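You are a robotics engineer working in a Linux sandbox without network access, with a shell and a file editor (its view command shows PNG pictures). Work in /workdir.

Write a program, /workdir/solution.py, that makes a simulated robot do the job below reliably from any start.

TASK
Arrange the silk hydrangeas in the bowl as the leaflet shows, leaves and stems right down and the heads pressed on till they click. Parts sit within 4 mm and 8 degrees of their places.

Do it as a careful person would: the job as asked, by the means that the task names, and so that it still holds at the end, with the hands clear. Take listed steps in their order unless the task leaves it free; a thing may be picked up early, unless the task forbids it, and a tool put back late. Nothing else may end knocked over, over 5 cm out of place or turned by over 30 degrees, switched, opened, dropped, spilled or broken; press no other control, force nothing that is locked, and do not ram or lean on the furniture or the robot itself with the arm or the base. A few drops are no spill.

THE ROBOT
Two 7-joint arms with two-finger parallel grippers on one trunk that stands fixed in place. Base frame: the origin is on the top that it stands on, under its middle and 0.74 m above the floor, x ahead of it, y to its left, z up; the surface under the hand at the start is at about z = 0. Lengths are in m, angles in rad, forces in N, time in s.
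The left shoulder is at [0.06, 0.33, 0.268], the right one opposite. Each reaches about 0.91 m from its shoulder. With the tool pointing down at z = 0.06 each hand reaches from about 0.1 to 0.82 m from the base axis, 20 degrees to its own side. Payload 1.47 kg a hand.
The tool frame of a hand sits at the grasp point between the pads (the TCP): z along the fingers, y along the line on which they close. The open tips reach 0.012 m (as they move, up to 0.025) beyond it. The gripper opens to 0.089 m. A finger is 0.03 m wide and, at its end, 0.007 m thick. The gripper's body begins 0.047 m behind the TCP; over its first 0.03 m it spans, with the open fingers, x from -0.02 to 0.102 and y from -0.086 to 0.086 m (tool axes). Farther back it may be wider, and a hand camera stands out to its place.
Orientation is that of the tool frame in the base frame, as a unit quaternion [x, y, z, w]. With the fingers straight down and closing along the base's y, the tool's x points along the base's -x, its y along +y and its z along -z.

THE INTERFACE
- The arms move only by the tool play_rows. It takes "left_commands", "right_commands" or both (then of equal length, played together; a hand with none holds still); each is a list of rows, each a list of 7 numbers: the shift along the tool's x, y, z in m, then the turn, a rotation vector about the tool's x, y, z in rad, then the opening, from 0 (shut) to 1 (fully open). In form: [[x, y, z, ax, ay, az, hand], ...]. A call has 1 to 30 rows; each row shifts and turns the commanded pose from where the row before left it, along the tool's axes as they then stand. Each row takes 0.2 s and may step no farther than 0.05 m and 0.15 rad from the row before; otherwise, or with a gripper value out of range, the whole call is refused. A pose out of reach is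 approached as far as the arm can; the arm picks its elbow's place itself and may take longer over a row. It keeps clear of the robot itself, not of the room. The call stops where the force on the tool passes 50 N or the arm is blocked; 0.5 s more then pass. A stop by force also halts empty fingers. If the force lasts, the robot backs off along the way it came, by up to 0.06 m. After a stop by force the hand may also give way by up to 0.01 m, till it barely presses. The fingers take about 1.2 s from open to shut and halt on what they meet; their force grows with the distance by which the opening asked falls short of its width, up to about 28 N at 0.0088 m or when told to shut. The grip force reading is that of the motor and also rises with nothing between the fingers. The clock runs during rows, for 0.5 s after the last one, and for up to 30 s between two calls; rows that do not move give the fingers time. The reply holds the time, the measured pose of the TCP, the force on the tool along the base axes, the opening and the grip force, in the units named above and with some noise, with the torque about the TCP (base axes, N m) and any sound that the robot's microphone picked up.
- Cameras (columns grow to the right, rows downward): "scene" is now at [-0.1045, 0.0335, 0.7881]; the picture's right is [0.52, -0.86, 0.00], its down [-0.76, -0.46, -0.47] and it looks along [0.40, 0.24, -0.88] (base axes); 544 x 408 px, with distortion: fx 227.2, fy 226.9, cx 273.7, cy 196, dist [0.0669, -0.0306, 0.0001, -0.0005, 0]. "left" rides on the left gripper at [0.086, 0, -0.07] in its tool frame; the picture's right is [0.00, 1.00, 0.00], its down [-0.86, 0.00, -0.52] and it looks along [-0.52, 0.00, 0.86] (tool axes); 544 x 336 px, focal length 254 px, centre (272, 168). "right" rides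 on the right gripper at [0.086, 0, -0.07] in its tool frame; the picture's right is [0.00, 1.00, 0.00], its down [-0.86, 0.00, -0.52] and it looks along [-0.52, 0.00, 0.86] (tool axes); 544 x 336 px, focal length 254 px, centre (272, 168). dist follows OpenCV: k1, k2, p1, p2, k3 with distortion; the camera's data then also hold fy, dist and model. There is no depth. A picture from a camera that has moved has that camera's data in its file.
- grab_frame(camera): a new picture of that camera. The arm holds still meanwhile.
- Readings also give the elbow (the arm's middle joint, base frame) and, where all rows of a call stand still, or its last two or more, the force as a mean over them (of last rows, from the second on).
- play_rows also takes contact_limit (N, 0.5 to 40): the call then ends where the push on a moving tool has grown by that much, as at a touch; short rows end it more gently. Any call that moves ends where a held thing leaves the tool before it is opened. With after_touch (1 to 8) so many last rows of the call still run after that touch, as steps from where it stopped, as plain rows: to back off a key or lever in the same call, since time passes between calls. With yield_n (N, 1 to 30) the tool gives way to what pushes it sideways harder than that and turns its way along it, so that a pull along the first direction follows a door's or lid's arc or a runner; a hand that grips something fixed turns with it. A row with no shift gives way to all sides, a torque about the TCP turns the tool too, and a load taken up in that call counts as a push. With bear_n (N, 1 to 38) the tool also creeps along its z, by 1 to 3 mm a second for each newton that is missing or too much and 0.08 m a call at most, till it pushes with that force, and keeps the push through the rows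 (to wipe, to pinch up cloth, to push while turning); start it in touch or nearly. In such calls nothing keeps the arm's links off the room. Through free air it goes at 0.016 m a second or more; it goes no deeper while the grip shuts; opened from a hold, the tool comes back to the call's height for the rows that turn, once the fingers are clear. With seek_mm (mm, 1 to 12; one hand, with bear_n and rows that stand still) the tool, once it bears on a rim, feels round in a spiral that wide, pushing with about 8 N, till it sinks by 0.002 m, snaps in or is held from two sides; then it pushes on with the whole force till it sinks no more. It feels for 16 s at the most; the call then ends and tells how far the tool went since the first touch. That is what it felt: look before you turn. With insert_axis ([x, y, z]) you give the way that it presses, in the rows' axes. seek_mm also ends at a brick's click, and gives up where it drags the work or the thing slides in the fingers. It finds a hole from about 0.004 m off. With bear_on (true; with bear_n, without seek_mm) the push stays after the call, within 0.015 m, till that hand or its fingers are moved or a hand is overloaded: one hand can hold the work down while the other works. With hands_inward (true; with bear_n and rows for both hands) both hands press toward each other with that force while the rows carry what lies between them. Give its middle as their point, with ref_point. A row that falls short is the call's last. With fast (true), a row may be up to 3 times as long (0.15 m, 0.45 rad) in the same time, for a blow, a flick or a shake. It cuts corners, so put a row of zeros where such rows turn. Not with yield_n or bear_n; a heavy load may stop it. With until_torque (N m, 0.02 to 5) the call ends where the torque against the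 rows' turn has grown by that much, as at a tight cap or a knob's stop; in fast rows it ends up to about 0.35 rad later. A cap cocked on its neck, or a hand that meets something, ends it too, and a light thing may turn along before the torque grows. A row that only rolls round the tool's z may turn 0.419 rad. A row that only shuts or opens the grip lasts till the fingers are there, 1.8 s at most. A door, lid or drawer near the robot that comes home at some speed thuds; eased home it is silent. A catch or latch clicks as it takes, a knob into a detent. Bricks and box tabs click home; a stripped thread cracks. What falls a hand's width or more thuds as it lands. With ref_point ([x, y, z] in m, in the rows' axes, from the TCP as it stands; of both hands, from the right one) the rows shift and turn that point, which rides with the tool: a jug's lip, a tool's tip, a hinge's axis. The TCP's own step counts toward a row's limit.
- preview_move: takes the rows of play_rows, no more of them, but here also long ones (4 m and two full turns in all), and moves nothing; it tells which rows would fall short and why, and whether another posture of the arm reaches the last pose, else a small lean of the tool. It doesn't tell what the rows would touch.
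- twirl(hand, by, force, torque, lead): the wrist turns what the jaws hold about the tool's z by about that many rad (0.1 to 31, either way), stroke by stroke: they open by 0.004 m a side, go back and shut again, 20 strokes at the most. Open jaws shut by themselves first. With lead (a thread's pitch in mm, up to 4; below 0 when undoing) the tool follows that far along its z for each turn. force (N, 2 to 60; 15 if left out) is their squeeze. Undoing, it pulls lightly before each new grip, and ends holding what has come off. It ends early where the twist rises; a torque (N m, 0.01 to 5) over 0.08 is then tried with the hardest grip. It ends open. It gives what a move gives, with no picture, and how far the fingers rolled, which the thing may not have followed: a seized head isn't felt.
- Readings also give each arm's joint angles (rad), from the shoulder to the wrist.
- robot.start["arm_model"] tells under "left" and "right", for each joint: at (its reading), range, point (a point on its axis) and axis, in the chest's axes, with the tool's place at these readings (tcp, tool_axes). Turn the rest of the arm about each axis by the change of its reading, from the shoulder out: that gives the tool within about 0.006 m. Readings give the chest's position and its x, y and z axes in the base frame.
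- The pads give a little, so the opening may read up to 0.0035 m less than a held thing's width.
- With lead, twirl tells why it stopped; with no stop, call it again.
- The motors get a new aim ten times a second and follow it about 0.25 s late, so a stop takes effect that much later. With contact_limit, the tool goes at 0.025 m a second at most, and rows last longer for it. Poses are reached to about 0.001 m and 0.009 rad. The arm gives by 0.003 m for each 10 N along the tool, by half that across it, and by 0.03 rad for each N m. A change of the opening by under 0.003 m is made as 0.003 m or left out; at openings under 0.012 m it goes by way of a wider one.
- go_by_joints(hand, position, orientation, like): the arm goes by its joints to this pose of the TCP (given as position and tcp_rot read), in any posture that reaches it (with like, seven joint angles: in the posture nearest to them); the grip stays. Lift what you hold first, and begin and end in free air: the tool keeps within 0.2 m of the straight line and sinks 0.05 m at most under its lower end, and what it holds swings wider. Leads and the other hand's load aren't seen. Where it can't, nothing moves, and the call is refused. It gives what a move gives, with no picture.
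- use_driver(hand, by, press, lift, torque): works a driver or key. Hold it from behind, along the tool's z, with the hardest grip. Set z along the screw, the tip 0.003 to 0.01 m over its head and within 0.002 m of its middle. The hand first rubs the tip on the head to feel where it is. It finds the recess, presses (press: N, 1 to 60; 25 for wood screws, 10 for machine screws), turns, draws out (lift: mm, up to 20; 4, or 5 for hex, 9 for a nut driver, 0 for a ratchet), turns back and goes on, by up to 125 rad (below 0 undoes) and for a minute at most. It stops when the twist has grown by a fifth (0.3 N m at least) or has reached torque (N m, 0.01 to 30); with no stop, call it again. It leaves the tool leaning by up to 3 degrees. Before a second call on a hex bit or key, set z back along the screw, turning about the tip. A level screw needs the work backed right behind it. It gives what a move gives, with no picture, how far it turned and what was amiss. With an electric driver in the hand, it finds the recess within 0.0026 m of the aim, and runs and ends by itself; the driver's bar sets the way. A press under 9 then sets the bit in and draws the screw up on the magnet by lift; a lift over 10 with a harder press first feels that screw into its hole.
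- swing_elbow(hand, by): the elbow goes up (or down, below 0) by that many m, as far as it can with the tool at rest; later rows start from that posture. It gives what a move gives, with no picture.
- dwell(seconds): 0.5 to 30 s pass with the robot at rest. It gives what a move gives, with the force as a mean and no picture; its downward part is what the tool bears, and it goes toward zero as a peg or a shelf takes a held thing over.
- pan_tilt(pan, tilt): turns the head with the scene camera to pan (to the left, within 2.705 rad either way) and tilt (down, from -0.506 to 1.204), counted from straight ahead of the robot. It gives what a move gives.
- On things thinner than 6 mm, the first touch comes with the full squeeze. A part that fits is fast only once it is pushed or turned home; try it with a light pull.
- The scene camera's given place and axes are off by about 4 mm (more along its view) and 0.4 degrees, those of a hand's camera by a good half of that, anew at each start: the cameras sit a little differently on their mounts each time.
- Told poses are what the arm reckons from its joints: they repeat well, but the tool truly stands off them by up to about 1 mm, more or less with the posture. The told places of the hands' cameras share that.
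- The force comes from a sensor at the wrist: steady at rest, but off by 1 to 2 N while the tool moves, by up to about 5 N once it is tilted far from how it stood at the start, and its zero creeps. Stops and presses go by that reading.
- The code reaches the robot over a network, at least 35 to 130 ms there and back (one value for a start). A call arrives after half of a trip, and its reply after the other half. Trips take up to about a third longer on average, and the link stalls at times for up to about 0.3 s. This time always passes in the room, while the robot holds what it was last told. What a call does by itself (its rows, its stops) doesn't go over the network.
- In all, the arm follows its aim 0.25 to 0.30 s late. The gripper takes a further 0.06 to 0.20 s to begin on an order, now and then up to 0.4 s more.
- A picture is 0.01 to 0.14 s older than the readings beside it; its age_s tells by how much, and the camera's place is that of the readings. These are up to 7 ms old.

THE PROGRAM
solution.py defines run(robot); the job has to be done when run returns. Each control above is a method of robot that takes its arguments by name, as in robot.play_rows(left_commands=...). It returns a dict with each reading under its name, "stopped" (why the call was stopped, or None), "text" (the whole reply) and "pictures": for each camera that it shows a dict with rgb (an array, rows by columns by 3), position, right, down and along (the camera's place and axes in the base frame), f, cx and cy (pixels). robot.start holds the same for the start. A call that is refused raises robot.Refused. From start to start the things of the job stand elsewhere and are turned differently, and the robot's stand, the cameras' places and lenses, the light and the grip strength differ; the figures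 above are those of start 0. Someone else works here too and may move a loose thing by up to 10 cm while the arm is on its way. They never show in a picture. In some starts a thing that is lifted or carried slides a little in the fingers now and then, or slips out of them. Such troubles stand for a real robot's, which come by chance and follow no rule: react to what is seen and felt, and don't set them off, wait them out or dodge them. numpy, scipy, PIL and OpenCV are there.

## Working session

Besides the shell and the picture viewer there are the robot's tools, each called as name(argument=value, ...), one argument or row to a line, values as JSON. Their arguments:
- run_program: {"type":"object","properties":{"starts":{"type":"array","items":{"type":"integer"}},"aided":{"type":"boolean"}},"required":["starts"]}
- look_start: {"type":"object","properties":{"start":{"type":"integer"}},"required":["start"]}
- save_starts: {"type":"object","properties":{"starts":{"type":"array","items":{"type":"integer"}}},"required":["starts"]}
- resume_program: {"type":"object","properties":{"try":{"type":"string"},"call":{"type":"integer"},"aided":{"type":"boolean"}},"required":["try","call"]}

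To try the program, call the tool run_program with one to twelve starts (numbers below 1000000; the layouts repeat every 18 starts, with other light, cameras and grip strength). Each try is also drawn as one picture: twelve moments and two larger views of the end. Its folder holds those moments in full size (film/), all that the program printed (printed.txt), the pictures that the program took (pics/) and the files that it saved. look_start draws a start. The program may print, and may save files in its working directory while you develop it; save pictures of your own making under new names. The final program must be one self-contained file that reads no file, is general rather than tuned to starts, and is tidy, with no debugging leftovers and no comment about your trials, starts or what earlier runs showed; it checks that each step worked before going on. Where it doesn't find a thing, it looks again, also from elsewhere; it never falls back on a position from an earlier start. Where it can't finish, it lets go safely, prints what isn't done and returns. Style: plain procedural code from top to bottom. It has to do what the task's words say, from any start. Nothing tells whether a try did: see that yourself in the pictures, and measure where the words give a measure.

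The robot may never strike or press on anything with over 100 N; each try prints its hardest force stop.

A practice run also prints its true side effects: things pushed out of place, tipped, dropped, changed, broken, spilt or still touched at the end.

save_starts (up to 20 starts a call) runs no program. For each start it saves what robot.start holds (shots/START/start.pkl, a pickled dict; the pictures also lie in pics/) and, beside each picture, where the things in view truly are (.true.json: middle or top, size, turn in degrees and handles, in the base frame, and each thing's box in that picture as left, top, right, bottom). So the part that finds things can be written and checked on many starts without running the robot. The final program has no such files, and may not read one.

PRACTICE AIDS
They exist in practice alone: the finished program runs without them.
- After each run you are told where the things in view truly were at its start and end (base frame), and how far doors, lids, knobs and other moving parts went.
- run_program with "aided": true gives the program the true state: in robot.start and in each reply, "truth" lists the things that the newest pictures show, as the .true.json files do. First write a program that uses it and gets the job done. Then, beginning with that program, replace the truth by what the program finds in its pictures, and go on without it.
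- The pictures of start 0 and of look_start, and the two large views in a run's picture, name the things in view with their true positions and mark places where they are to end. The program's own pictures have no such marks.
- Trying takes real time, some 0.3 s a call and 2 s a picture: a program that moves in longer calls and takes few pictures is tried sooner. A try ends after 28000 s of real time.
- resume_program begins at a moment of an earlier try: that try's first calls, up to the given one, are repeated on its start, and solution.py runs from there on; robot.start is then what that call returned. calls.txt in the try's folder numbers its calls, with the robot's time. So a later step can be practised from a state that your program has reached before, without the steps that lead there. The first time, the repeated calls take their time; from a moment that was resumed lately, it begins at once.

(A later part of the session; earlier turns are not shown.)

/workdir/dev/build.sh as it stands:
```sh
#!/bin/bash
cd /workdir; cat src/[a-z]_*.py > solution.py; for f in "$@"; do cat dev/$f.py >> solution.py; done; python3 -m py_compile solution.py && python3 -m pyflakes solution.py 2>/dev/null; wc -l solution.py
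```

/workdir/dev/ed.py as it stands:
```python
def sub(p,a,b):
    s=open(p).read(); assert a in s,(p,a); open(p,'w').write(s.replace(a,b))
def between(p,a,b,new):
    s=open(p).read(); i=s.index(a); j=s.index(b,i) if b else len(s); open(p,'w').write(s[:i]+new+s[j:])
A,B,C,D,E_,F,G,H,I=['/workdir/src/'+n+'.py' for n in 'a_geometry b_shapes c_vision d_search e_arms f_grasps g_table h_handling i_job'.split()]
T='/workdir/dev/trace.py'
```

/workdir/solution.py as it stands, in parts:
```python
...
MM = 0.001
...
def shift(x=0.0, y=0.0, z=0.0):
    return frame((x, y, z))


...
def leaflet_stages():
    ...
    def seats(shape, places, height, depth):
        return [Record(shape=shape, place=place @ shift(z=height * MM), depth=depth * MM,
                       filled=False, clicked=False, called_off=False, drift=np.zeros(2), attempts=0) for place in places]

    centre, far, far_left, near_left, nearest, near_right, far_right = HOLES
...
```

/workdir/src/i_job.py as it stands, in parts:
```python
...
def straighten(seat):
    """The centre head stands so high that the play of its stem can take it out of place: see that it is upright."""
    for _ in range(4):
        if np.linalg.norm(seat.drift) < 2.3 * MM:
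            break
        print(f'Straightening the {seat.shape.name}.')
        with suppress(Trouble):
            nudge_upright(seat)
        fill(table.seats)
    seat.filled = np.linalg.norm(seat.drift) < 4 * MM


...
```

```bash
cd /workdir; python3 - <<'E'
exec(open('/workdir/dev/ed.py').read())
sub(G, """        return [Record(shape=shape, place=place @ shift(z=height * MM), depth=depth * MM,
                       filled=False, clicked=False, called_off=False, drift=np.zeros(2), attempts=0) for place in places]
""", """        return [Record(shape=shape, place=place @ shift(z=height * MM), depth=depth * MM, filled=False,
                       clicked=False, called_off=False, drift=np.zeros(2), attempts=0) for place in places]
""")
E
dev/build.sh; awk 'length>120' solution.py; dev/build.sh trace x_lean; cat dev/trace.py; ls runs | tail -3; df -h /workdir | tail -1; free -m
```

```text
1558 solution.py
1666 solution.py


# ======== debug tracer (not part of the final program)
import sys as _sys, time as _time, pickle as _pickle, traceback as _tb, builtins as _bi, copy as _copy, os as _os
np.set_printoptions(precision=1, suppress=True, linewidth=220)
_TMAX = 1000
_LOG = open('out.txt', 'w', buffering=1); _V = []; _S = Record(truth=[], n=0)
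def _log(*a): _LOG.write('%6.1f ' % rig.reply['t'] + ' '.join(str(x) for x in a) + '\n')
def print(*a):
    _log('PRINT', *a)
    if not a[0].startswith('Trying'): _bi.print(str(a[0])[-300:])
def _who(d=2): 
    f = _sys._getframe(d)
    while f.f_code.co_name in ('w', '<genexpr>', '<lambda>', '<listcomp>', 'refit', 'side_view'): f = f.f_back
    return f.f_code.co_name
def _d(a, b):
    s = untwist(inverse(a) @ b); return np.r_[s[:3] * 1000, np.degrees(s[3:])]
_CEN = {'leaf': (0.0447, 0, 0.0219), 'long stem': (0, 0, 0.0525), 'short stem': (0, 0, 0.0345)}
def _tr(shape, pose):
    c = apply(pose, _CEN.get(shape.name, (0, 0, 0.025)))
    T = [t for t in _S.truth if 'centre' in t and t['name'] != 'leaflet' and all(w in t['name'] for w in shape.name.split())]
    if not T: return ''
    t = min(T, key=lambda t: np.linalg.norm(t['centre'] - c))
    return 'ERR %s tilt %.1f/%s' % ((c - t['centre']) * 1000, lean(pose), t.get('tilt')) if np.linalg.norm(t['centre'] - c) < 0.03 else 'no truth'
def _wrap(name, after=None, before=None):
    f = globals()[name]
    def w(*a, **k):
        if before: before(*a, **k)
        r = f(*a, **k)
        if after: after(r, *a, **k)
        return r
    globals()[name] = w
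def look(hand):
    r = rig.robot.grab_frame(camera=hand); v = view_of(r['pictures'][hand], hand); _S.truth = r.get('truth') or []
    v.n = _S.n; _S.n += 1
    p = rig.load[holder()] if holder() else None
    _V.append(dict(view=Record(**{k: x for k, x in vars(v).items() if k != 'rgb'}), hand=hand, who=_who(), truth=_S.truth, t=rig.reply['t'],
                   reply={k: x for k, x in rig.reply.items() if k not in ('pictures', 'truth', 'arm_model')}, bowl=table.bowl, racks=table.racks,
                   load=p and (holder(), p.shape.name, p.hold, p.grasp), loose=[(q.shape.name, q.pose) for q in table.loose],
                   seated=[(s.shape.name, s.place, table.bowl @ s.place) for s in table.seats if s.filled]))
    _pickle.dump(_V, open('views.pkl', 'wb'))
    return v
def _extra():
    return [l[:140] for l in rig.reply['text'].split('\n') if not l.startswith(('t:', 'left_', 'right_', 'chest', 'head pan')) and 'joints allow' not in l and 'as much as was asked' not in l and 'stops so far' not in l]
def _play(r, hand, poses, **k):
    if not r and 'contact_limit' not in k and not near(poses[-1], tool(hand), 0.006, 2) or _extra() or (k.get('contact_limit') and not r and _who(3) != 'sink'):
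        _log('  play', _who(3), hand, r, k, _d(poses[-1], tool(hand)), np.array(rig.reply[hand + '_force']), _extra())
_wrap('play', _play)
_wrap('swing', lambda r, hand, t, g: (not r or _extra()) and _log('  swing', hand, r, _d(t, tool(hand)), _extra()))
_wrap('calibrate', lambda r, *a: _log('calibrate', r[0][:3, 3] * 1000, '%.2f' % heading(r[0][:3, 0]), '%.2f' % r[1], rig.lens['right'].offset[:3, 3] * 1000, rig.lens['left'].cast * 100, rig.lens['right'].cast * 100))
_wrap('find_foam', lambda r, v: _log('foam', r[1], r[0] is not None and r[0][:3, 3] * 1000))
_wrap('survey', before=lambda c: _log('survey', c * 1000, 'view', _S.n, 'cpu %.0f' % _time.process_time()))
_wrap('find_parts', lambda r, v, shape, count, *a: r and [_log('   found', shape.name, apply(p.pose, shape.middle) * 1000, '%.0f' % lean(p.pose), _tr(shape, p.pose)) for p in r])
_wrap('choose_pick', lambda r, seat: _log('PICK', seat.shape.name, r and (r.hand, ([g is r.grasp for g in GRASPS[seat.shape.name]] + [True]).index(True), r.skew, (apply(r.part.pose, seat.shape.middle) * 1000).round().tolist(), 'tilt %.0f' % lean(pick_pose(r.part, r.grasp, r.skew), (0, 0, -1)))))
_wrap('refit', lambda r, shape, pose, views, *a: _who(3) not in ('find_parts', 'still_there') and _log('   refit', _who(3), 'v%d' % views[-1].n, len(views), '%.2f' % r[1], _d(pose @ frame(shape.middle), r[0] @ frame(shape.middle)), _tr(shape, r[0])))
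_wrap('close_on', lambda r, hand, g: _log('   close', hand, r, '%.1f' % (width(hand) * 1000), rig.reply[hand + '_grip_force'], np.array(rig.reply[hand + '_force'])))
def _hold(r, hand, views, *a, **k):
    p = rig.load[hand]
    _log('   hold', _who(3), 'v%d' % views[-1].n, len(views), '%.2f' % r[1], _d(inverse(p.hold), inverse(r[0])), _tr(p.shape, rig.lens[hand].offset @ tool(hand) @ inverse(r[0])))
_wrap('fit_hold', _hold)
_wrap('sink', lambda r, t, f, *a: _log('   sink', f, 'high %.1f' % (r[0] * 1000), r[1], (tool('left') - t)[:2, 3] * 1000, np.array(rig.reply['left_force']), bool(rig.reply['stopped'])))
_wrap('ease_in', lambda r, t: _log('   ease', 'high %.1f' % (r * 1000), (tool('left') - t)[:2, 3] * 1000, 'tilt %.1f' % gap(tool('left'), t)[1], np.array(rig.reply['left_force']), _extra()))
_wrap('release', before=lambda h, *o: _who(3) == 'put_in' and _log('   release', np.array(rig.reply['left_force'])))
_wrap('hand_over', None, lambda g, s: _log('HANDOVER', g))
_wrap('put_in', before=lambda seat, goal, view: _log('  put_in', (seat.place[:3, 3] * 1000).round().tolist(), 'yaw %.0f' % heading(-(goal @ rig.load['left'].hold)[:3, 0])))
_wrap('set_down', before=lambda h: _log('SET_DOWN', h))
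_fit = fit
def fit(*a, **k):
    _S.last = _fit(*a, **k); return _S.last
_wrap('check_seat', lambda r, s, v, *a: (_who(3) != 'check_bowl' or (s.filled != _S.was) or s.filled and _S.last[1] < 0.3) and _log('   seat', s.shape.name, s.filled, 'v%d' % v[-1].n, '%.2f' % _S.last[1], _d(table.bowl @ s.place, _S.last[0]), _tr(s.shape, table.bowl @ s.place)), before=lambda s, *a: setattr(_S, 'was', s.filled))
_wrap('way_out', lambda r, *a: _log('   way_out', r * 1000))
_wrap('bowl_in_place', lambda r, v: r or _log('   BOWL?', 'v%d' % v.n, '%.2f' % _S.last[1], _d(table.bowl, _S.last[0])))
_wrap('check_bowl', lambda r: _log('CHECK_BOWL v%d' % _S.n, table.bowl[:3, 3] * 1000, '%.2f' % heading(table.bowl[:3, 0]), [(t['centre'], t['yaw']) for t in _S.truth if t['name'] == 'flower bowl']))
_run = run
class _Proxy:
    def __init__(self, robot): self._r = robot
    def __getattr__(self, n):
        f = getattr(self._r, n)
        if n not in ('go_by_joints', 'play_rows'): return f
        def g(**k):
            if rig.reply['t'] > _TMAX: raise SystemError('time')
            try: return f(**k)
            except self._r.Refused as e:
                _log('  REFUSED', n, str(e)[:200]); raise
        return g
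def run(robot):
    try: _run(_Proxy(robot))
    except Exception: print(_tb.format_exc())
    _log('END cpu %.0f' % _time.process_time())
024_start309
024_start310
024_start311
/dev/vda        252G  8.1G   74G  10% /
               total        used        free      shared  buff/cache   available
Mem:            3984         400        3318          13         537        3583
Swap:              0           0           0
```

run_program(
  starts=[305,302,307,309,310,290],
  aided=true,
)

```text
start 305: the program ran to its end; ended at 847 s after 583 calls; force stops 0; side effects: none; picture: runs/025_start305/film.png
truly, at the start (base frame, m): hydrangea leaf middle [0.373, 0.032, 0.038], turned -180.0 degrees; hydrangea leaf middle [0.485, -0.022, 0.023], turned -90.0 degrees; hydrangea leaf middle [0.373, -0.096, 0.038], turned -180.0 degrees; hydrangea leaf middle [0.261, 0.032, 0.038], turned -180.0 degrees; hydrangea leaf middle [0.261, -0.032, 0.038], turned -180.0 degrees; hydrangea leaf middle [0.261, -0.096, 0.038], turned -180.0 degrees; long stem middle [0.402, 0.098, 0.07], turned -90.0 degrees; short stem middle [0.252, 0.098, 0.052], turned -90.0 degrees; short stem middle [0.282, 0.098, 0.052], turned -90.0 degrees; short stem middle [0.312, 0.098, 0.052], turned -90.0 degrees; short stem middle [0.342, 0.098, 0.052], turned -90.0 degrees; short stem middle [0.372, 0.098, 0.052], turned -90.0 degrees; pink hydrangea head middle [0.322, 0.583, 0.049], turned -90.0 degrees; white hydrangea head middle [0.242, 0.663, 0.049], turned -90.0 degrees; blue hydrangea head middle [0.402, 0.583, 0.049], turned -90.0 degrees; white hydrangea head middle [0.322, 0.663, 0.049], turned -90.0 degrees
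truly, at the end (base frame, m): hydrangea leaf middle [0.399, 0.347, 0.074], turned 30.0 degrees; hydrangea leaf middle [0.399, 0.23, 0.074], turned -30.0 degrees; hydrangea leaf middle [0.297, 0.17, 0.074], turned -90.0 degrees; hydrangea leaf middle [0.195, 0.346, 0.074], turned 150.0 degrees; hydrangea leaf middle [0.195, 0.23, 0.074], turned -150.0 degrees; hydrangea leaf middle [0.297, 0.406, 0.074], turned 90.0 degrees; long stem middle [0.297, 0.288, 0.099], turned -90.0 degrees; short stem middle [0.237, 0.288, 0.081], turned -67.0 degrees; short stem middle [0.327, 0.236, 0.081], turned -118.0 degrees; short stem middle [0.267, 0.236, 0.081], turned -61.0 degrees; short stem middle [0.357, 0.288, 0.081], turned -151.0 degrees; pink hydrangea head middle [0.297, 0.288, 0.165], turned -98.0 degrees; white hydrangea head middle [0.327, 0.34, 0.129], turned -90.0 degrees; blue hydrangea head middle [0.267, 0.34, 0.129], turned -60.0 degrees; white hydrangea head middle [0.237, 0.288, 0.129], turned -90.0 degrees; blue hydrangea head middle [0.267, 0.236, 0.129], turned -120.0 degrees
Straightening the pink head.
Straightening the pink head.
The arrangement is complete.

start 302: the program ran to its end; ended at 822 s after 572 calls; force stops 0; side effects: none; picture: runs/025_start302/film.png
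truly, at the start (base frame, m): hydrangea leaf middle [0.373, 0.032, 0.038], turned -180.0 degrees; hydrangea leaf middle [0.373, -0.032, 0.038], turned -180.0 degrees; hydrangea leaf middle [0.373, -0.096, 0.038], turned -180.0 degrees; hydrangea leaf middle [0.261, 0.032, 0.038], turned -180.0 degrees; hydrangea leaf middle [0.261, -0.032, 0.038], turned -180.0 degrees; hydrangea leaf middle [0.261, -0.096, 0.038], turned -180.0 degrees; long stem middle [0.402, 0.098, 0.07], turned -90.0 degrees; short stem middle [0.222, 0.098, 0.052], turned -90.0 degrees; short stem middle [0.252, 0.098, 0.052], turned -90.0 degrees; short stem middle [0.282, 0.098, 0.052], turned -90.0 degrees; short stem middle [0.312, 0.098, 0.052], turned -90.0 degrees; short stem middle [0.342, 0.098, 0.052], turned -90.0 degrees; short stem middle [0.372, 0.098, 0.052], turned -90.0 degrees; pink hydrangea head middle [0.322, 0.583, 0.049], turned -90.0 degrees; white hydrangea head middle [0.242, 0.663, 0.049], turned -90.0 degrees; blue hydrangea head middle [0.402, 0.583, 0.049], turned -90.0 degrees
truly, at the end (base frame, m): hydrangea leaf middle [0.195, 0.229, 0.074], turned -150.0 degrees; hydrangea leaf middle [0.297, 0.171, 0.074], turned -90.0 degrees; hydrangea leaf middle [0.399, 0.229, 0.074], turned -30.0 degrees; hydrangea leaf middle [0.297, 0.406, 0.074], turned 90.0 degrees; hydrangea leaf middle [0.195, 0.347, 0.074], turned 150.0 degrees; hydrangea leaf middle [0.398, 0.347, 0.074], turned 30.0 degrees; long stem middle [0.297, 0.289, 0.099], turned -90.0 degrees; short stem middle [0.237, 0.288, 0.081], turned -90.0 degrees; short stem middle [0.327, 0.237, 0.081], turned -118.0 degrees; short stem middle [0.267, 0.236, 0.081], turned -61.0 degrees; short stem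 middle [0.357, 0.288, 0.081], turned -151.0 degrees; pink hydrangea head middle [0.297, 0.289, 0.165], turned -90.0 degrees; white hydrangea head middle [0.237, 0.288, 0.129], turned -90.0 degrees; blue hydrangea head middle [0.267, 0.341, 0.129], turned -60.0 degrees; white hydrangea head middle [0.327, 0.34, 0.129], turned -90.0 degrees; blue hydrangea head middle [0.267, 0.236, 0.129], turned -122.0 degrees
Straightening the pink head.
The arrangement is complete.

start 307: the program ran to its end; ended at 900 s after 629 calls; force stops 0; side effects: none; picture: runs/025_start307/film.png
truly, at the start (base frame, m): hydrangea leaf middle [0.373, 0.032, 0.038], turned -180.0 degrees; hydrangea leaf middle [0.373, -0.032, 0.038], turned -180.0 degrees; hydrangea leaf middle [0.373, -0.096, 0.038], turned -180.0 degrees; hydrangea leaf middle [0.261, 0.032, 0.038], turned -180.0 degrees; hydrangea leaf middle [0.261, -0.032, 0.038], turned -180.0 degrees; hydrangea leaf middle [0.261, -0.096, 0.038], turned -180.0 degrees; long stem middle [0.402, 0.098, 0.07], turned -90.0 degrees; short stem middle [0.312, 0.098, 0.052], turned -90.0 degrees; short stem middle [0.342, 0.098, 0.052], turned -90.0 degrees; short stem middle [0.372, 0.098, 0.052], turned -90.0 degrees; pink hydrangea head middle [0.322, 0.583, 0.049], turned -90.0 degrees; white hydrangea head middle [0.242, 0.663, 0.049], turned -90.0 degrees; blue hydrangea head middle [0.402, 0.583, 0.049], turned -90.0 degrees; white hydrangea head middle [0.322, 0.663, 0.049], turned -90.0 degrees; blue hydrangea head middle [0.242, 0.503, 0.049], turned -90.0 degrees; white hydrangea head middle [0.322, 0.503, 0.049], turned -90.0 degrees
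truly, at the end (base frame, m): hydrangea leaf middle [0.398, 0.229, 0.074], turned -30.0 degrees; hydrangea leaf middle [0.297, 0.406, 0.074], turned 90.0 degrees; hydrangea leaf middle [0.399, 0.347, 0.074], turned 30.0 degrees; hydrangea leaf middle [0.195, 0.347, 0.074], turned 150.0 degrees; hydrangea leaf middle [0.195, 0.23, 0.074], turned -150.0 degrees; hydrangea leaf middle [0.296, 0.171, 0.074], turned -90.0 degrees; long stem middle [0.297, 0.288, 0.099], turned -90.0 degrees; short stem middle [0.327, 0.236, 0.081], turned -90.0 degrees; short stem middle [0.357, 0.288, 0.081], turned -30.0 degrees; short stem middle [0.267, 0.236, 0.081], turned -119.0 degrees; short stem middle [0.237, 0.288, 0.081], turned -108.0 degrees; pink hydrangea head middle [0.297, 0.288, 0.165], turned -90.0 degrees; white hydrangea head middle [0.327, 0.34, 0.129], turned -90.0 degrees; blue hydrangea head middle [0.267, 0.341, 0.129], turned -60.0 degrees; white hydrangea head middle [0.237, 0.288, 0.129], turned -90.0 degrees; blue hydrangea head middle [0.267, 0.236, 0.129], turned -121.0 degrees
Straightening the pink head.
The arrangement is complete.

start 309: the program ran to its end; ended at 826 s after 579 calls; force stops 0; side effects: none; picture: runs/025_start309/film.png
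truly, at the start (base frame, m): hydrangea leaf middle [0.373, 0.032, 0.038], turned 180.0 degrees; hydrangea leaf middle [0.373, -0.032, 0.038], turned 180.0 degrees; hydrangea leaf middle [0.373, -0.096, 0.038], turned 180.0 degrees; hydrangea leaf middle [0.261, 0.032, 0.038], turned 180.0 degrees; hydrangea leaf middle [0.261, -0.032, 0.038], turned 180.0 degrees; hydrangea leaf middle [0.261, -0.096, 0.038], turned 180.0 degrees; long stem middle [0.402, 0.098, 0.07], turned -90.0 degrees; short stem middle [0.312, 0.098, 0.052], turned -90.0 degrees; short stem middle [0.342, 0.098, 0.052], turned -90.0 degrees; short stem middle [0.372, 0.098, 0.052], turned -90.0 degrees; pink hydrangea head middle [0.322, 0.583, 0.049], turned -90.0 degrees; white hydrangea head middle [0.242, 0.663, 0.049], turned -90.0 degrees; blue hydrangea head middle [0.402, 0.583, 0.049], turned -90.0 degrees; white hydrangea head middle [0.322, 0.663, 0.049], turned -90.0 degrees; blue hydrangea head middle [0.242, 0.503, 0.049], turned -90.0 degrees; white hydrangea head middle [0.322, 0.503, 0.049], turned -90.0 degrees
truly, at the end (base frame, m): hydrangea leaf middle [0.399, 0.229, 0.074], turned -30.0 degrees; hydrangea leaf middle [0.297, 0.405, 0.074], turned 90.0 degrees; hydrangea leaf middle [0.399, 0.346, 0.074], turned 30.0 degrees; hydrangea leaf middle [0.195, 0.347, 0.074], turned 150.0 degrees; hydrangea leaf middle [0.195, 0.229, 0.074], turned -150.0 degrees; hydrangea leaf middle [0.297, 0.17, 0.074], turned -90.0 degrees; long stem middle [0.297, 0.288, 0.099], turned -90.0 degrees; short stem middle [0.357, 0.288, 0.081], turned -150.0 degrees; short stem middle [0.237, 0.288, 0.081], turned -29.0 degrees; short stem middle [0.327, 0.236, 0.081], turned -119.0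 degrees; short stem middle [0.267, 0.236, 0.081], turned -61.0 degrees; short stem middle [0.267, 0.34, 0.081], turned -89.0 degrees; pink hydrangea head middle [0.297, 0.288, 0.165], turned -90.0 degrees; white hydrangea head middle [0.327, 0.34, 0.129], turned -90.0 degrees; blue hydrangea head middle [0.267, 0.34, 0.129], turned -60.0 degrees; white hydrangea head middle [0.237, 0.288, 0.129], turned -90.0 degrees
Straightening the pink head.
Straightening the pink head.
Straightening the pink head.
The arrangement is complete.

start 310: the program ran to its end; ended at 789 s after 551 calls; force stops 0; side effects: none; picture: runs/025_start310/film.png
truly, at the start (base frame, m): hydrangea leaf middle [0.373, 0.032, 0.038], turned -180.0 degrees; hydrangea leaf middle [0.373, -0.032, 0.038], turned -180.0 degrees; hydrangea leaf middle [0.486, -0.053, 0.023], turned -103.0 degrees; hydrangea leaf middle [0.261, 0.032, 0.038], turned -180.0 degrees; hydrangea leaf middle [0.261, -0.032, 0.038], turned -180.0 degrees; hydrangea leaf middle [0.261, -0.096, 0.038], turned -180.0 degrees; long stem middle [0.402, 0.098, 0.07], turned -90.0 degrees; short stem middle [0.222, 0.098, 0.052], turned -90.0 degrees; short stem middle [0.252, 0.098, 0.052], turned -90.0 degrees; short stem middle [0.282, 0.098, 0.052], turned -90.0 degrees; short stem middle [0.312, 0.098, 0.052], turned -90.0 degrees; short stem middle [0.342, 0.098, 0.052], turned -90.0 degrees; short stem middle [0.372, 0.098, 0.052], turned -90.0 degrees; pink hydrangea head middle [0.322, 0.583, 0.049], turned -90.0 degrees; white hydrangea head middle [0.242, 0.663, 0.049], turned -90.0 degrees; blue hydrangea head middle [0.402, 0.583, 0.049], turned -90.0 degrees
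truly, at the end (base frame, m): hydrangea leaf middle [0.398, 0.347, 0.074], turned 30.0 degrees; hydrangea leaf middle [0.297, 0.406, 0.074], turned 90.0 degrees; hydrangea leaf middle [0.399, 0.23, 0.074], turned -30.0 degrees; hydrangea leaf middle [0.195, 0.229, 0.074], turned -150.0 degrees; hydrangea leaf middle [0.195, 0.347, 0.074], turned 150.0 degrees; hydrangea leaf middle [0.297, 0.171, 0.074], turned -90.0 degrees; long stem middle [0.297, 0.288, 0.099], turned -90.0 degrees; short stem middle [0.357, 0.288, 0.081], turned -149.0 degrees; short stem middle [0.237, 0.288, 0.081], turned -148.0 degrees; short stem middle [0.327, 0.236, 0.081], turned -119.0 degrees; short stem middle [0.267, 0.236, 0.081], turned 59.0 degrees; short stem middle [0.267, 0.34, 0.081], turned -30.0 degrees; pink hydrangea head middle [0.297, 0.289, 0.165], turned -90.0 degrees; white hydrangea head middle [0.237, 0.288, 0.129], turned -90.0 degrees; blue hydrangea head middle [0.267, 0.34, 0.129], turned -60.0 degrees; white hydrangea head middle [0.326, 0.34, 0.129], turned -90.0 degrees
Straightening the pink head.
The arrangement is complete.

start 290: the program ran to its end; ended at 802 s after 555 calls; force stops 0; side effects: none; picture: runs/025_start290/film.png
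truly, at the start (base frame, m): hydrangea leaf middle [0.373, 0.032, 0.038], turned 180.0 degrees; hydrangea leaf middle [0.373, -0.032, 0.038], turned 180.0 degrees; hydrangea leaf middle [0.373, -0.096, 0.038], turned 180.0 degrees; hydrangea leaf middle [0.261, 0.032, 0.038], turned 180.0 degrees; hydrangea leaf middle [0.261, -0.032, 0.038], turned 180.0 degrees; hydrangea leaf middle [0.261, -0.096, 0.038], turned 180.0 degrees; long stem middle [0.402, 0.098, 0.07], turned -90.0 degrees; short stem middle [0.222, 0.098, 0.052], turned -90.0 degrees; short stem middle [0.252, 0.098, 0.052], turned -90.0 degrees; short stem middle [0.282, 0.098, 0.052], turned -90.0 degrees; short stem middle [0.312, 0.098, 0.052], turned -90.0 degrees; short stem middle [0.342, 0.098, 0.052], turned -90.0 degrees; short stem middle [0.372, 0.098, 0.052], turned -90.0 degrees; pink hydrangea head middle [0.322, 0.583, 0.049], turned -90.0 degrees; white hydrangea head middle [0.242, 0.663, 0.049], turned -90.0 degrees; blue hydrangea head middle [0.402, 0.583, 0.049], turned -90.0 degrees
truly, at the end (base frame, m): hydrangea leaf middle [0.195, 0.347, 0.074], turned 150.0 degrees; hydrangea leaf middle [0.297, 0.406, 0.074], turned 90.0 degrees; hydrangea leaf middle [0.399, 0.23, 0.074], turned -30.0 degrees; hydrangea leaf middle [0.195, 0.229, 0.074], turned -150.0 degrees; hydrangea leaf middle [0.297, 0.17, 0.074], turned -90.0 degrees; hydrangea leaf middle [0.399, 0.347, 0.074], turned 30.0 degrees; long stem middle [0.297, 0.288, 0.099], turned -90.0 degrees; short stem middle [0.327, 0.236, 0.081], turned -91.0 degrees; short stem middle [0.267, 0.236, 0.081], turned -119.0 degrees; short stem middle [0.237, 0.287, 0.081], turned -1.0 degrees; short stem middle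 [0.357, 0.288, 0.081], turned -150.0 degrees; pink hydrangea head middle [0.297, 0.289, 0.165], turned -90.0 degrees; white hydrangea head middle [0.327, 0.34, 0.129], turned -90.0 degrees; blue hydrangea head middle [0.267, 0.34, 0.129], turned -59.0 degrees; white hydrangea head middle [0.237, 0.287, 0.129], turned -89.0 degrees; blue hydrangea head middle [0.267, 0.236, 0.129], turned -119.0 degrees
The arrangement is complete.
```

```bash
cd /workdir; grep -E "LEAN|Trying|play" runs/025_*/out.txt | cut -c1-200
```

```text
runs/025_start290/out.txt: 342.5 PRINT Trying again: the short stem shifted in the fingers.
runs/025_start290/out.txt: 557.4   play sink left False {'step': 0.004, 'contact_limit': 22} [  5.2   1.3 -14.1  -0.    0.3   0.4] [-0.3  1.   1.9] ['heard: snap']
runs/025_start290/out.txt: 582.0   play sink left False {'step': 0.004, 'contact_limit': 22} [  4.9   0.3 -13.8  -0.1   0.5   0.2] [ 0.7 -0.6  1.7] ['heard: snap']
runs/025_start290/out.txt: 608.0   play sink left False {'step': 0.004, 'contact_limit': 22} [  4.7   2.1 -14.3   0.    0.6   0.1] [ 0.4 -0.4  0.9] ['heard: snap']
runs/025_start290/out.txt: 640.5   play sink left False {'step': 0.004, 'contact_limit': 22} [ -0.8   4.9 -13.9  -0.4  -0.4   0.2] [ 1.  -0.8  0.6] ['heard: snap']
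runs/025_start290/out.txt: 666.3   play sink left False {'step': 0.004, 'contact_limit': 7} [ 0.7  0.1 -8.9 -0.1 -0.4  0.2] [-0.5  0.1 -0.6] ['heard: snap']
runs/025_start290/out.txt: 692.1   play sink left False {'step': 0.004, 'contact_limit': 22} [  5.7  -0.  -14.3   0.    0.2  -0.3] [-0.5  0.4  0.2] ['heard: snap']
runs/025_start290/out.txt: 716.9   play sink left False {'step': 0.004, 'contact_limit': 22} [  5.1   1.5 -14.4   0.4   0.4  -0.2] [-0.8 -0.1  1.9] ['heard: snap']
runs/025_start290/out.txt: 730.7 LEAN natural seen [-0.4 -0.2] true (array([ 0., -1.]), 0.165, 0) True
runs/025_start290/out.txt: 730.7 LEAN natural done seen [-0.4 -0.2] true (array([ 0., -1.]), 0.165, 0) True
runs/025_start290/out.txt: 752.9 LEAN injected 270 seen [-0.4 -2.3] true (array([ 0., -3.]), 0.165, 2) True
runs/025_start290/out.txt: 752.9 LEAN done seen [-0.4 -2.3] true (array([ 0., -3.]), 0.165, 2) True
runs/025_start290/out.txt: 774.8 LEAN injected 79 seen [-0.2 -0.8] true (array([ 0., -1.]), 0.165, 1) True
runs/025_start290/out.txt: 774.8 LEAN done seen [-0.2 -0.8] true (array([ 0., -1.]), 0.165, 1) True
runs/025_start290/out.txt: 797.6 LEAN injected 48 seen [-0.2  0.9] true (array([0., 1.]), 0.165, 0) True
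runs/025_start290/out.txt: 797.6 LEAN done seen [-0.2  0.9] true (array([0., 1.]), 0.165, 0) True
runs/025_start302/out.txt: 315.4 PRINT Trying again: the short stem shifted in the fingers.
runs/025_start302/out.txt: 418.2 PRINT Trying again: the short stem shifted in the fingers.
runs/025_start302/out.txt: 554.3   play sink left False {'step': 0.004, 'contact_limit': 22} [  4.4   1.1 -14.1  -0.1   0.7   0.3] [1.2 0.4 2.8] ['heard: snap']
runs/025_start302/out.txt: 579.6   play sink left False {'step': 0.004, 'contact_limit': 22} [  5.3   0.4 -14.5   0.5   0.4  -0. ] [0.8 1.5 1.7] ['heard: snap']
runs/025_start302/out.txt: 606.4   play sink left False {'step': 0.004, 'contact_limit': 22} [  5.7   1.6 -14.1  -0.4   0.1   0.3] [ 1.3 -1.2  2. ] ['heard: snap']
runs/025_start302/out.txt: 639.0   play sink left False {'step': 0.004, 'contact_limit': 22} [  0.6  -5.4 -14.    0.3   0.3  -0.1] [-0.2 -0.5  3.2] ['heard: snap']
runs/025_start302/out.txt: 664.9   play sink left False {'step': 0.004, 'contact_limit': 22} [  4.3   2.4 -13.7  -0.3   0.6  -0.2] [ 1.3 -0.7  2.3] ['heard: snap']
runs/025_start302/out.txt: 690.6   play sink left False {'step': 0.004, 'contact_limit': 22} [  5.   -1.  -14.1   0.    0.6   0.2] [ 0.6 -1.4  2. ] ['heard: snap']
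runs/025_start302/out.txt: 719.1   play sink left False {'step': 0.004, 'contact_limit': 22} [  5.4   0.7 -14.5   0.2   0.8   0.1] [0.1 1.1 1.5] ['heard: snap']
runs/025_start302/out.txt: 732.0 LEAN natural seen [-0.8  0.6] true (array([-1.,  1.]), 0.165, 1) True
runs/025_start302/out.txt: 732.0 LEAN natural done seen [-0.8  0.6] true (array([-1.,  1.]), 0.165, 1) True
runs/025_start302/out.txt: 754.3 LEAN injected 261 seen [0.5 0.4] true (array([0., 0.]), 0.165, 0) True
runs/025_start302/out.txt: 754.3 LEAN done seen [0.5 0.4] true (array([0., 0.]), 0.165, 0) True
runs/025_start302/out.txt: 773.5 LEAN injected 14 seen [ 0.4 -0. ] true (array([ 0., -1.]), 0.165, 0) True
runs/025_start302/out.txt: 773.5 LEAN done seen [ 0.4 -0. ] true (array([ 0., -1.]), 0.165, 0) True
runs/025_start302/out.txt: 795.5 LEAN injected 217 seen [-1.8 -2.1] true (array([-2., -3.]), 0.165, 2) True
runs/025_start302/out.txt: 816.4 LEAN done seen [0.1 1.1] true (array([0., 1.]), 0.165, 0) True
runs/025_start305/out.txt: 168.1 PRINT Trying again: the leaf shifted in the fingers.
runs/025_start305/out.txt: 354.4 PRINT Trying again: the short stem shifted in the fingers.
runs/025_start305/out.txt: 549.5   play sink left False {'step': 0.004, 'contact_limit': 22} [  4.7   1.8 -13.4   0.4   0.3   0.1] [0.2 0.8 2.9] ['heard: snap']
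runs/025_start305/out.txt: 577.8   play sink left False {'step': 0.004, 'contact_limit': 22} [  5.   -0.5 -13.3   0.3   0.6   0.2] [0.2 2.1 2. ] ['heard: snap']
runs/025_start305/out.txt: 601.5   play sink left False {'step': 0.004, 'contact_limit': 22} [  5.1   1.2 -13.1  -0.1   0.4   0.1] [-0.3  1.   3. ] ['heard: snap']
runs/025_start305/out.txt: 634.6   play sink left False {'step': 0.004, 'contact_limit': 22} [ -1.2   5.1 -13.   -0.3  -0.   -0.1] [ 0.5 -0.4  2.5] ['heard: snap']
runs/025_start305/out.txt: 664.2   play sink left False {'step': 0.004, 'contact_limit': 22} [  3.8   2.2 -13.4  -0.    0.2   0.3] [-0.1  0.1  3.2] ['heard: snap']
runs/025_start305/out.txt: 692.8   play sink left False {'step': 0.004, 'contact_limit': 22} [  4.8  -0.5 -13.2   0.4   0.4   0.1] [0.2 0.8 0.9] ['heard: snap']
runs/025_start305/out.txt: 719.3   play sink left False {'step': 0.004, 'contact_limit': 22} [  5.3   0.2 -13.4   0.    0.1   0.1] [-1.   1.3  1.9] ['heard: snap']
runs/025_start305/out.txt: 719.3   play line_up left True {} [ 0.2 -0.7 -0.   0.   0.1  0.1] [-1.   1.3  1.9] ['heard: snap']
runs/025_start305/out.txt: 719.3   play line_up left True {} [ 0.2 -0.7 -0.   0.   0.1  0.1] [-1.   1.3  1.9] ['heard: snap']
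runs/025_start305/out.txt: 719.3   play line_up left True {} [ 0.2 -0.7 -0.   0.   0.1  0.1] [-1.   1.3  1.9] ['heard: snap']
runs/025_start305/out.txt: 732.3 LEAN natural seen [ 0.3 -0.1] true (array([0., 0.]), 0.165, 0) True
runs/025_start305/out.txt: 732.3 LEAN natural done seen [ 0.3 -0.1] true (array([0., 0.]), 0.165, 0) True
runs/025_start305/out.txt: 754.4 LEAN injected 246 seen [-0.9 -1.9] true (array([-2., -2.]), 0.165, 1) True
runs/025_start305/out.txt: 754.4 LEAN done seen [-0.9 -1.9] true (array([-2., -2.]), 0.165, 1) True
runs/025_start305/out.txt: 774.6 LEAN injected 321 seen [ 0.2 -2.8] true (array([ 0., -3.]), 0.165, 2) True
runs/025_start305/out.txt: 799.3 LEAN done seen [1.  0.3] true (array([0., 0.]), 0.165, 0) True
runs/025_start305/out.txt: 820.5 LEAN injected 74 seen [1.4 3.1] true (array([1., 3.]), 0.165, 2) True
runs/025_start305/out.txt: 841.5 LEAN done seen [ 0.4 -0. ] true (array([0., 0.]), 0.165, 0) True
runs/025_start307/out.txt: 408.6 PRINT Trying again: the short stem shifted in the fingers.
runs/025_start307/out.txt: 498.2 PRINT Trying again: the short stem is no longer where it was.
runs/025_start307/out.txt: 633.6   play sink left False {'step': 0.004, 'contact_limit': 22} [  4.8   1.8 -13.8  -0.2   0.3  -0. ] [ 2.1 -0.5  2. ] ['heard: snap']
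runs/025_start307/out.txt: 661.6   play sink left False {'step': 0.004, 'contact_limit': 22} [  5.5  -0.5 -13.8  -0.1   0.3   0.2] [0.7 0.5 1.8] ['heard: snap']
runs/025_start307/out.txt: 686.1   play sink left False {'step': 0.004, 'contact_limit': 22} [  5.6   1.7 -14.6  -0.3   0.2   0.2] [ 2.  -1.9  1.9] ['heard: snap']
runs/025_start307/out.txt: 715.6   play sink left False {'step': 0.004, 'contact_limit': 22} [  0.3  -4.2 -13.8   0.8   0.1  -0.1] [-0.2 -0.2  3.3] ['heard: snap']
runs/025_start307/out.txt: 743.4   play sink left False {'step': 0.004, 'contact_limit': 22} [  4.6   2.7 -13.9   0.    0.5  -0.2] [ 1.2 -0.6  2.1] ['heard: snap']
runs/025_start307/out.txt: 768.0   play sink left False {'step': 0.004, 'contact_limit': 22} [  5.5  -0.1 -14.5   0.1   0.2   0.1] [0.3 0.3 2.6] ['heard: snap']
runs/025_start307/out.txt: 793.1   play sink left False {'step': 0.004, 'contact_limit': 22} [  4.5   0.8 -13.6  -0.1   0.1   0.1] [0.3 0.4 1.9] ['heard: snap']
runs/025_start307/out.txt: 808.4 LEAN natural seen [0.3 0.6] true (array([0., 0.]), 0.165, 0) True
runs/025_start307/out.txt: 808.4 LEAN natural done seen [0.3 0.6] true (array([0., 0.]), 0.165, 0) True
runs/025_start307/out.txt: 830.0 LEAN injected 254 seen [-0.2 -1.8] true (array([-1., -3.]), 0.165, 1) True
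runs/025_start307/out.txt: 830.0 LEAN done seen [-0.2 -1.8] true (array([-1., -3.]), 0.165, 1) True
runs/025_start307/out.txt: 851.8 LEAN injected 229 seen [-0.7 -2.1] true (array([-1., -3.]), 0.165, 2) True
runs/025_start307/out.txt: 851.8 LEAN done seen [-0.7 -2.1] true (array([-1., -3.]), 0.165, 2) True
runs/025_start307/out.txt: 874.6 LEAN injected 270 seen [-1.9 -1.8] true (array([-3., -3.]), 0.165, 2) True
runs/025_start307/out.txt: 894.3 LEAN done seen [0.4 0.6] true (array([0., 0.]), 0.165, 0) True
runs/025_start309/out.txt: 519.9   play sink left False {'step': 0.004, 'contact_limit': 22} [  4.4   1.2 -13.6   0.1   0.8   0.4] [1.7 0.8 2.3] ['heard: snap']
runs/025_start309/out.txt: 545.6   play sink left False {'step': 0.004, 'contact_limit': 22} [  5.4   0.2 -14.   -0.    0.6   0.5] [1.  0.3 2.1] ['heard: snap']
runs/025_start309/out.txt: 569.3   play sink left False {'step': 0.004, 'contact_limit': 22} [  5.3   1.5 -13.9  -0.    0.4   0.2] [1.5 1.1 2.2] ['heard: snap']
runs/025_start309/out.txt: 598.5   play sink left False {'step': 0.004, 'contact_limit': 22} [  1.   -5.6 -14.3   0.2  -0.2  -0.5] [1.1 0.  1.9] ['heard: snap']
runs/025_start309/out.txt: 629.2   play sink left False {'step': 0.004, 'contact_limit': 22} [  4.8   2.8 -13.8   0.3   0.4  -0. ] [0.9 0.9 2.7] ['heard: snap']
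runs/025_start309/out.txt: 654.9   play sink left False {'step': 0.004, 'contact_limit': 22} [  5.7   0.1 -13.7   0.2   0.2   0.2] [0.1 0.  1.8] ['heard: snap']
runs/025_start309/out.txt: 683.5   play sink left False {'step': 0.004, 'contact_limit': 22} [  4.8   1.4 -13.9   0.1   0.4   0.1] [1.  0.3 2.2] ['heard: snap']
runs/025_start309/out.txt: 696.1 LEAN natural seen [0.2 0.1] true (array([0., 0.]), 0.165, 0) True
runs/025_start309/out.txt: 696.1 LEAN natural done seen [0.2 0.1] true (array([0., 0.]), 0.165, 0) True
runs/025_start309/out.txt: 715.2 LEAN injected 173 seen [-2.9  0.5] true (array([-3.,  0.]), 0.165, 2) True
runs/025_start309/out.txt: 736.3 LEAN done seen [0.2 0.4] true (array([0., 0.]), 0.165, 0) True
runs/025_start309/out.txt: 757.7 LEAN injected 140 seen [-2.7  2.7] true (array([-3.,  3.]), 0.165, 2) True
runs/025_start309/out.txt: 778.1 LEAN done seen [0.  0.1] true (array([0., 0.]), 0.165, 0) True
runs/025_start309/out.txt: 799.2 LEAN injected 106 seen [-1.6  2.4] true (array([-2.,  3.]), 0.165, 2) True
runs/025_start309/out.txt: 820.1 LEAN done seen [0.2 0.4] true (array([0., 0.]), 0.165, 0) True
runs/025_start310/out.txt: 529.0   play sink left False {'step': 0.004, 'contact_limit': 22} [  5.2   1.8 -14.2   0.2   0.2   0.3] [0.2 0.1 2.1] ['heard: snap']
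runs/025_start310/out.txt: 555.5   play sink left False {'step': 0.004, 'contact_limit': 22} [  5.3   0.4 -14.1   0.2   0.    0.1] [0.4 0.  2.1] ['heard: snap']
runs/025_start310/out.txt: 581.9   play sink left False {'step': 0.004, 'contact_limit': 22} [  4.8   1.2 -14.5  -0.2   0.5   0.2] [0.9 0.3 1.2] ['heard: snap']
runs/025_start310/out.txt: 614.0   play sink left False {'step': 0.004, 'contact_limit': 22} [  0.6  -4.4 -13.8   0.7   0.1   0.1] [ 2.5 -0.7  1.4] ['heard: snap']
runs/025_start310/out.txt: 638.4   play sink left False {'step': 0.004, 'contact_limit': 7} [ 0.2 -0.2 -9.   0.2  0.2 -0.4] [-0.3  0.1 -0.6] ['heard: snap']
runs/025_start310/out.txt: 665.7   play sink left False {'step': 0.004, 'contact_limit': 22} [  5.5  -1.  -13.9   0.1   0.7   0.3] [0.2 0.7 2.1] ['heard: snap']
runs/025_start310/out.txt: 690.4   play sink left False {'step': 0.004, 'contact_limit': 22} [  4.6   0.7 -14.2   0.4   0.6   0.2] [0.8 2.  1.9] ['heard: snap']
runs/025_start310/out.txt: 704.1 LEAN natural seen [-0.2  0.6] true (array([-1.,  0.]), 0.165, 0) True
runs/025_start310/out.txt: 704.1 LEAN natural done seen [-0.2  0.6] true (array([-1.,  0.]), 0.165, 0) True
runs/025_start310/out.txt: 726.2 LEAN injected 180 seen [-2.9  0.9] true (array([-4.,  1.]), 0.165, 2) True
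runs/025_start310/out.txt: 745.5 LEAN done seen [-0.   0.6] true (array([0., 0.]), 0.165, 0) True
runs/025_start310/out.txt: 764.4 LEAN injected 9 seen [0.3 0.8] true (array([0., 0.]), 0.165, 0) True
runs/025_start310/out.txt: 764.4 LEAN done seen [0.3 0.8] true (array([0., 0.]), 0.165, 0) True
runs/025_start310/out.txt: 783.6 LEAN injected 360 seen [0.2 1. ] true (array([0., 1.]), 0.165, 0) True
runs/025_start310/out.txt: 783.6 LEAN done seen [0.2 1. ] true (array([0., 1.]), 0.165, 0) True
```

```bash
cd /workdir; sed -i 's/np.linalg.norm(seat.drift) < 2.3 \* MM/np.linalg.norm(seat.drift) < 2 * MM/' src/i_job.py; dev/build.sh; grep -n "seat.drift" solution.py; cp solution.py /tmp/solution_final_026.py; rm -rf /tmp/src_026; cp -r src /tmp/src_026; sed -n 1,215p solution.py
```

```text
1558 solution.py
1042:    seat.filled, seat.drift = filled_now, (pose - goal)[:2, 3]
1462:    target = place @ turn('z', heading(seat.drift) % 180 + 90) @ grasp.hold
1521:        if np.linalg.norm(seat.drift) < 2 * MM:
1527:    seat.filled = np.linalg.norm(seat.drift) < 4 * MM
"""Arrange silk hydrangeas in the bowl as the leaflet shows: the leaves, then the stems, then the heads.

The hand cameras find the bowl and the loose parts by fitting their outlines. The left hand picks each part up, or gets
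it from the right hand if it lies badly. The other camera measures how the part sits in the fingers. It is then put in
by feel, and a look at the seat checks the result. A step that fails is taken up again from what the cameras show.
"""
from contextlib import suppress
from itertools import product
from types import SimpleNamespace as Record

import cv2
import numpy as np
from scipy.ndimage import binary_opening
from scipy.optimize import least_squares
from scipy.spatial import cKDTree
from scipy.spatial.transform import Rotation

MM = 0.001
cv2.setNumThreads(1)


# ---------------------------------------------------------------- poses (4 x 4 matrices)

def frame(position=(0, 0, 0), rotation=np.eye(3)):
    pose = np.eye(4)
    pose[:3, :3], pose[:3, 3] = rotation, position
    return pose


def shift(x=0.0, y=0.0, z=0.0):
    return frame((x, y, z))


def turn(axis, degrees):
    return frame(rotation=Rotation.from_euler(axis, degrees, degrees=True).as_matrix())


def twist(step):
    return frame(step[:3], cv2.Rodrigues(np.array(step[3:], float))[0])


def untwist(pose):
    return np.r_[pose[:3, 3], Rotation.from_matrix(pose[:3, :3]).as_rotvec()]


def inverse(pose):
    return frame(-pose[:3, :3].T @ pose[:3, 3], pose[:3, :3].T)


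def apply(pose, points):
    return np.asarray(points) @ pose[:3, :3].T + pose[:3, 3]


def unit(vectors):
    return vectors / (np.linalg.norm(vectors, axis=-1, keepdims=True) + 1e-12)


def angle_between(a, b):
    return np.degrees(np.arccos(np.clip(unit(np.asarray(a, float)) @ unit(np.asarray(b, float)), -1, 1)))


def gap(a, b):
    """Distance (m) and angle (degrees) between two poses."""
    step = untwist(inverse(a) @ b)
    return np.linalg.norm(step[:3]), np.degrees(np.linalg.norm(step[3:]))


def between(a, b, share):
    return a @ twist(share * untwist(inverse(a) @ b))


def lean(pose, way=(0, 0, 1)):
    """Degrees between the pose's z axis and that way."""
    return angle_between(pose[:3, 2], way)


def pointed(pose, way, point):
    """The pose, swung about that point by the shortest turn that takes its z axis that way."""
    swing = unit(np.cross(pose[:3, 2], way)) * np.radians(lean(pose, way))
    return twist(np.r_[point, swing]) @ frame(np.negative(point)) @ pose


def heading(vector):
    return np.degrees(np.arctan2(vector[1], vector[0]))


def circle(count, radius=1.0):
    angles = np.arange(count) * 2 * np.pi / count
    return radius * np.c_[np.cos(angles), np.sin(angles)]


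DOWN = turn('y', 180)


# ---------------------------------------------------------------- shapes
# A part's frame has its origin at the end that goes in first and z up along its stalk; a leaf's blade points along x.
# The bowl's origin is the middle of the foam's top. A shape's pieces are (colour, edge samples) pairs, its core is
# a set of points inside it and its halo one of points just outside it.

def skin(rings):
    """Edge samples of a surface lofted through rings of points: each a point and the normals either side."""
    ahead = np.roll(rings, -1, axis=1)
    normals = unit(np.cross(ahead[1:] - rings[:-1], rings[1:] - ahead[:-1]))
    lengthwise = np.stack([(rings[1:] + rings[:-1]) / 2, normals, np.roll(normals, 1, axis=1)], 2)
    crosswise = np.stack([(rings + ahead)[1:-1] / 2, normals[1:], normals[:-1]], 2)
    return np.concatenate([lengthwise.reshape(-1, 3, 3), crosswise.reshape(-1, 3, 3)])


def lathe(profile, section):
    """Skin of a solid whose section is scaled along a profile of (scale, height in mm) pairs."""
    profile = np.array(profile, float)
    steps = [np.linspace(a, b, int(abs(b[1] - a[1]) / 3) + 1, endpoint=False) for a, b in zip(profile, profile[1:])]
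    return skin(np.array([np.c_[scale * section, np.full(len(section), z)]
                          for scale, z in np.vstack(steps + [profile[-1]])]) * MM)


def rectangle(half_x, half_y):
    side = np.array([(1, -1), (1, -0.5), (1, 0), (1, 0.5), (1, 1), (0, 1)])
    return np.vstack([side, -side]) * (half_x, half_y)


def moved(pose, edges):
    return np.concatenate([apply(pose, edges[:, :1]), edges[:, 1:] @ pose[:3, :3].T], 1)


def ring(count, radius, z):
    return np.c_[circle(count, radius), np.full(count, z)] * MM


def blade_points(along, across):
    """Points of the blade; along runs 0..1 from base to tip, across -1..1 from edge to edge."""
    half_width = 27.3 * np.sin(np.pi * along ** 0.78) ** 0.93
    height = 40.5 + 8 * along - 22.4 * along ** 2 + 0.12 * abs(across) * half_width
    return np.stack(np.broadcast_arrays(13.6 + 77.7 * along, across * half_width, height), -1) * MM


def leaf_shape():
    rings = blade_points(np.linspace(0, 0.999, 27)[:, None], np.array([-1.0, 0, 1, 0]))
    rings[:, :, 2] += np.array([0, -0.2, 0, 0.2]) * MM
    peg = lathe([(0, 0), (1, 0), (1, 41.5), (0, 41.5)], rectangle(1.6, 5.15))
    stalk = moved(shift(z=40.3 * MM) @ turn('y', 90), lathe([(1, 3), (1, 14)], rectangle(1.15, 1.8)))
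    blade = blade_points(np.linspace(0.1, 0.9, 7)[:, None], np.array([-0.8, 0, 0.8])).reshape(-1, 3)
    core = np.array([(0, 0, z) for z in range(4, 44, 4)] + [(6, 0, 40), (12, 0, 40)]) * MM
    halo = np.array([(-8, 0, 36), (0, 0, 50), (6, 11, 41), (6, -11, 41),
                     (46, 35, 43), (46, -35, 43), (100, 0, 22)]) * MM
    return Record(name='leaf', kind='leaf', pieces=[('green', np.vstack([skin(rings), peg, stalk]))],
                  core=np.vstack([blade, core]), halo=halo, middle=np.array([40, 0, 36]) * MM)


def stem_shape(name, length):
    profile = [(0, 0), (2.5, 0), (3.4, 2), (3.4, length - 15), (6, length - 15), (6, length - 12),
               (2.6, length - 12), (2.6, length - 1), (0, length)]
    core = np.vstack([ring(1, 0, z) for z in range(length - 3, 2, -4)] + [ring(4, 4.5, length - 13.5)])
    halo = np.vstack([ring(1, 0, length + 6), ring(1, 0, length + 12), ring(1, 0, -8), ring(4, 10, length - 30)])
    return Record(name=name, kind='stem', pieces=[('green', lathe(profile, circle(10)))],
                  core=core, halo=halo, middle=np.array([0, 0, length - 25]) * MM, length=length * MM)


def head_shape(colour):
    latitudes = np.radians(np.arange(-60, 91, 10))
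    ball = lathe([(0, 5.5)] + list(zip(27.8 * np.cos(latitudes), 26.7 + 24.5 * np.sin(latitudes))), circle(24))
    socket = lathe([(0, 0)] + [(5.3, z) for z in range(5)], circle(20))
    core = np.vstack([ring(8, 22, 25), ring(6, 14, 41), ring(6, 14, 11), ring(1, 0, 25)])
    halo = np.vstack([ring(8, 33, 25), ring(6, 27, 46), ring(1, 0, 65)])
    return Record(name=colour + ' head', kind='head', pieces=[(colour, ball), ('green', socket)],
                  core=core, halo=halo, middle=np.array([0, 0, 25]) * MM)


def hole_edges(place, section):
    return moved(place, lathe([(0, -0.05), (1, 0), (0, 0.05)], section)) * np.array([1, -1, -1])[:, None]


def finger_edges(opening):
    """The straight edges of both pads, in the tool's axes."""
    tip = tip_reach(opening) / MM
    pad = lathe([(0, tip - 26), (1, tip - 26), (1, tip), (0, tip)], rectangle(15, 3.5))
    x, z = pad[:, 0, 0] / MM, pad[:, 0, 2] / MM - tip
    pad = pad[(z > np.where(x < 14, -22, -12)) & (np.hypot(abs(x) - 15, z) > 3)]
    return np.vstack([moved(shift(y=side * (opening / 2 + 3.5 * MM)), pad) for side in (-1, 1)])


def tip_reach(opening):
    """How far the fingertips reach beyond the TCP."""
    return np.interp(opening / MM, (0, 11, 27, 53, 89), (24, 24.8, 24.9, 22, 12)) * MM


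def hand_boxes(opening):
    """Boxes (low and high corner, tool axes) that cover a hand; the first eight are its fingers."""
    inner, tip = opening / 2 / MM, tip_reach(opening) / MM
    finger = np.array([[(-15, inner, tip - 37), (15, inner + 7, tip)],
                       [(-13, inner, tip - 42), (13, inner + 13, tip - 9)],
                       [(-14, inner + 4, -47), (14, inner + 26, tip - 40)],
                       [(-8, inner + 13, -85), (8, min(inner + 51, 86), tip - 53)]])
    rest = [[(-28, -52, -150), (32, 52, -47)], [(-56, -17, -120), (40, 17, -80)], [(72, -15, -97), (110, 15, -63)],
            [(35, -6, -125), (80, 6, -85)], [(-45, -45, -270), (45, 45, -120)]]
    return np.concatenate([finger, np.sort(finger * (1, -1, 1), 1), rest]) * MM


def corners(box):
    return np.array(np.meshgrid(*box.T)).reshape(3, -1).T


LEAF = leaf_shape()
LONG_STEM, SHORT_STEM = stem_shape('long stem', 105), stem_shape('short stem', 69)
WHITE_HEAD, BLUE_HEAD, PINK_HEAD = head_shape('white'), head_shape('blue'), head_shape('pink')

FULL_OPENING = 88.8 * MM
FOAM_RADIUS = 82 * MM
SLOTS = [turn('z', angle) @ shift(x=71.7 * MM) for angle in range(30, 360, 60)]
HOLES = [np.eye(4)] + [turn('z', angle) @ shift(x=60 * MM) for angle in range(0, 360, 60)]
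BOWL_POINTS = np.vstack([ring(60, radius, 0) for radius in (20, 40, 55, 70)] + [ring(100, 86, 3)] + [
    ring(100, np.interp(z, (-55, -45, -35, -25, -15), (62, 76, 84, 89, 91)), z) for z in range(1, -55, -6)])
FOAM_EDGES = lathe([(0, -0.05), (1, 0), (0, 0.05)], circle(72, FOAM_RADIUS / MM))
HOLE_EDGES = np.vstack([hole_edges(place, rectangle(3.8, 7.3)) for place in SLOTS]
                       + [hole_edges(place, circle(10, 5)) for place in HOLES])
```

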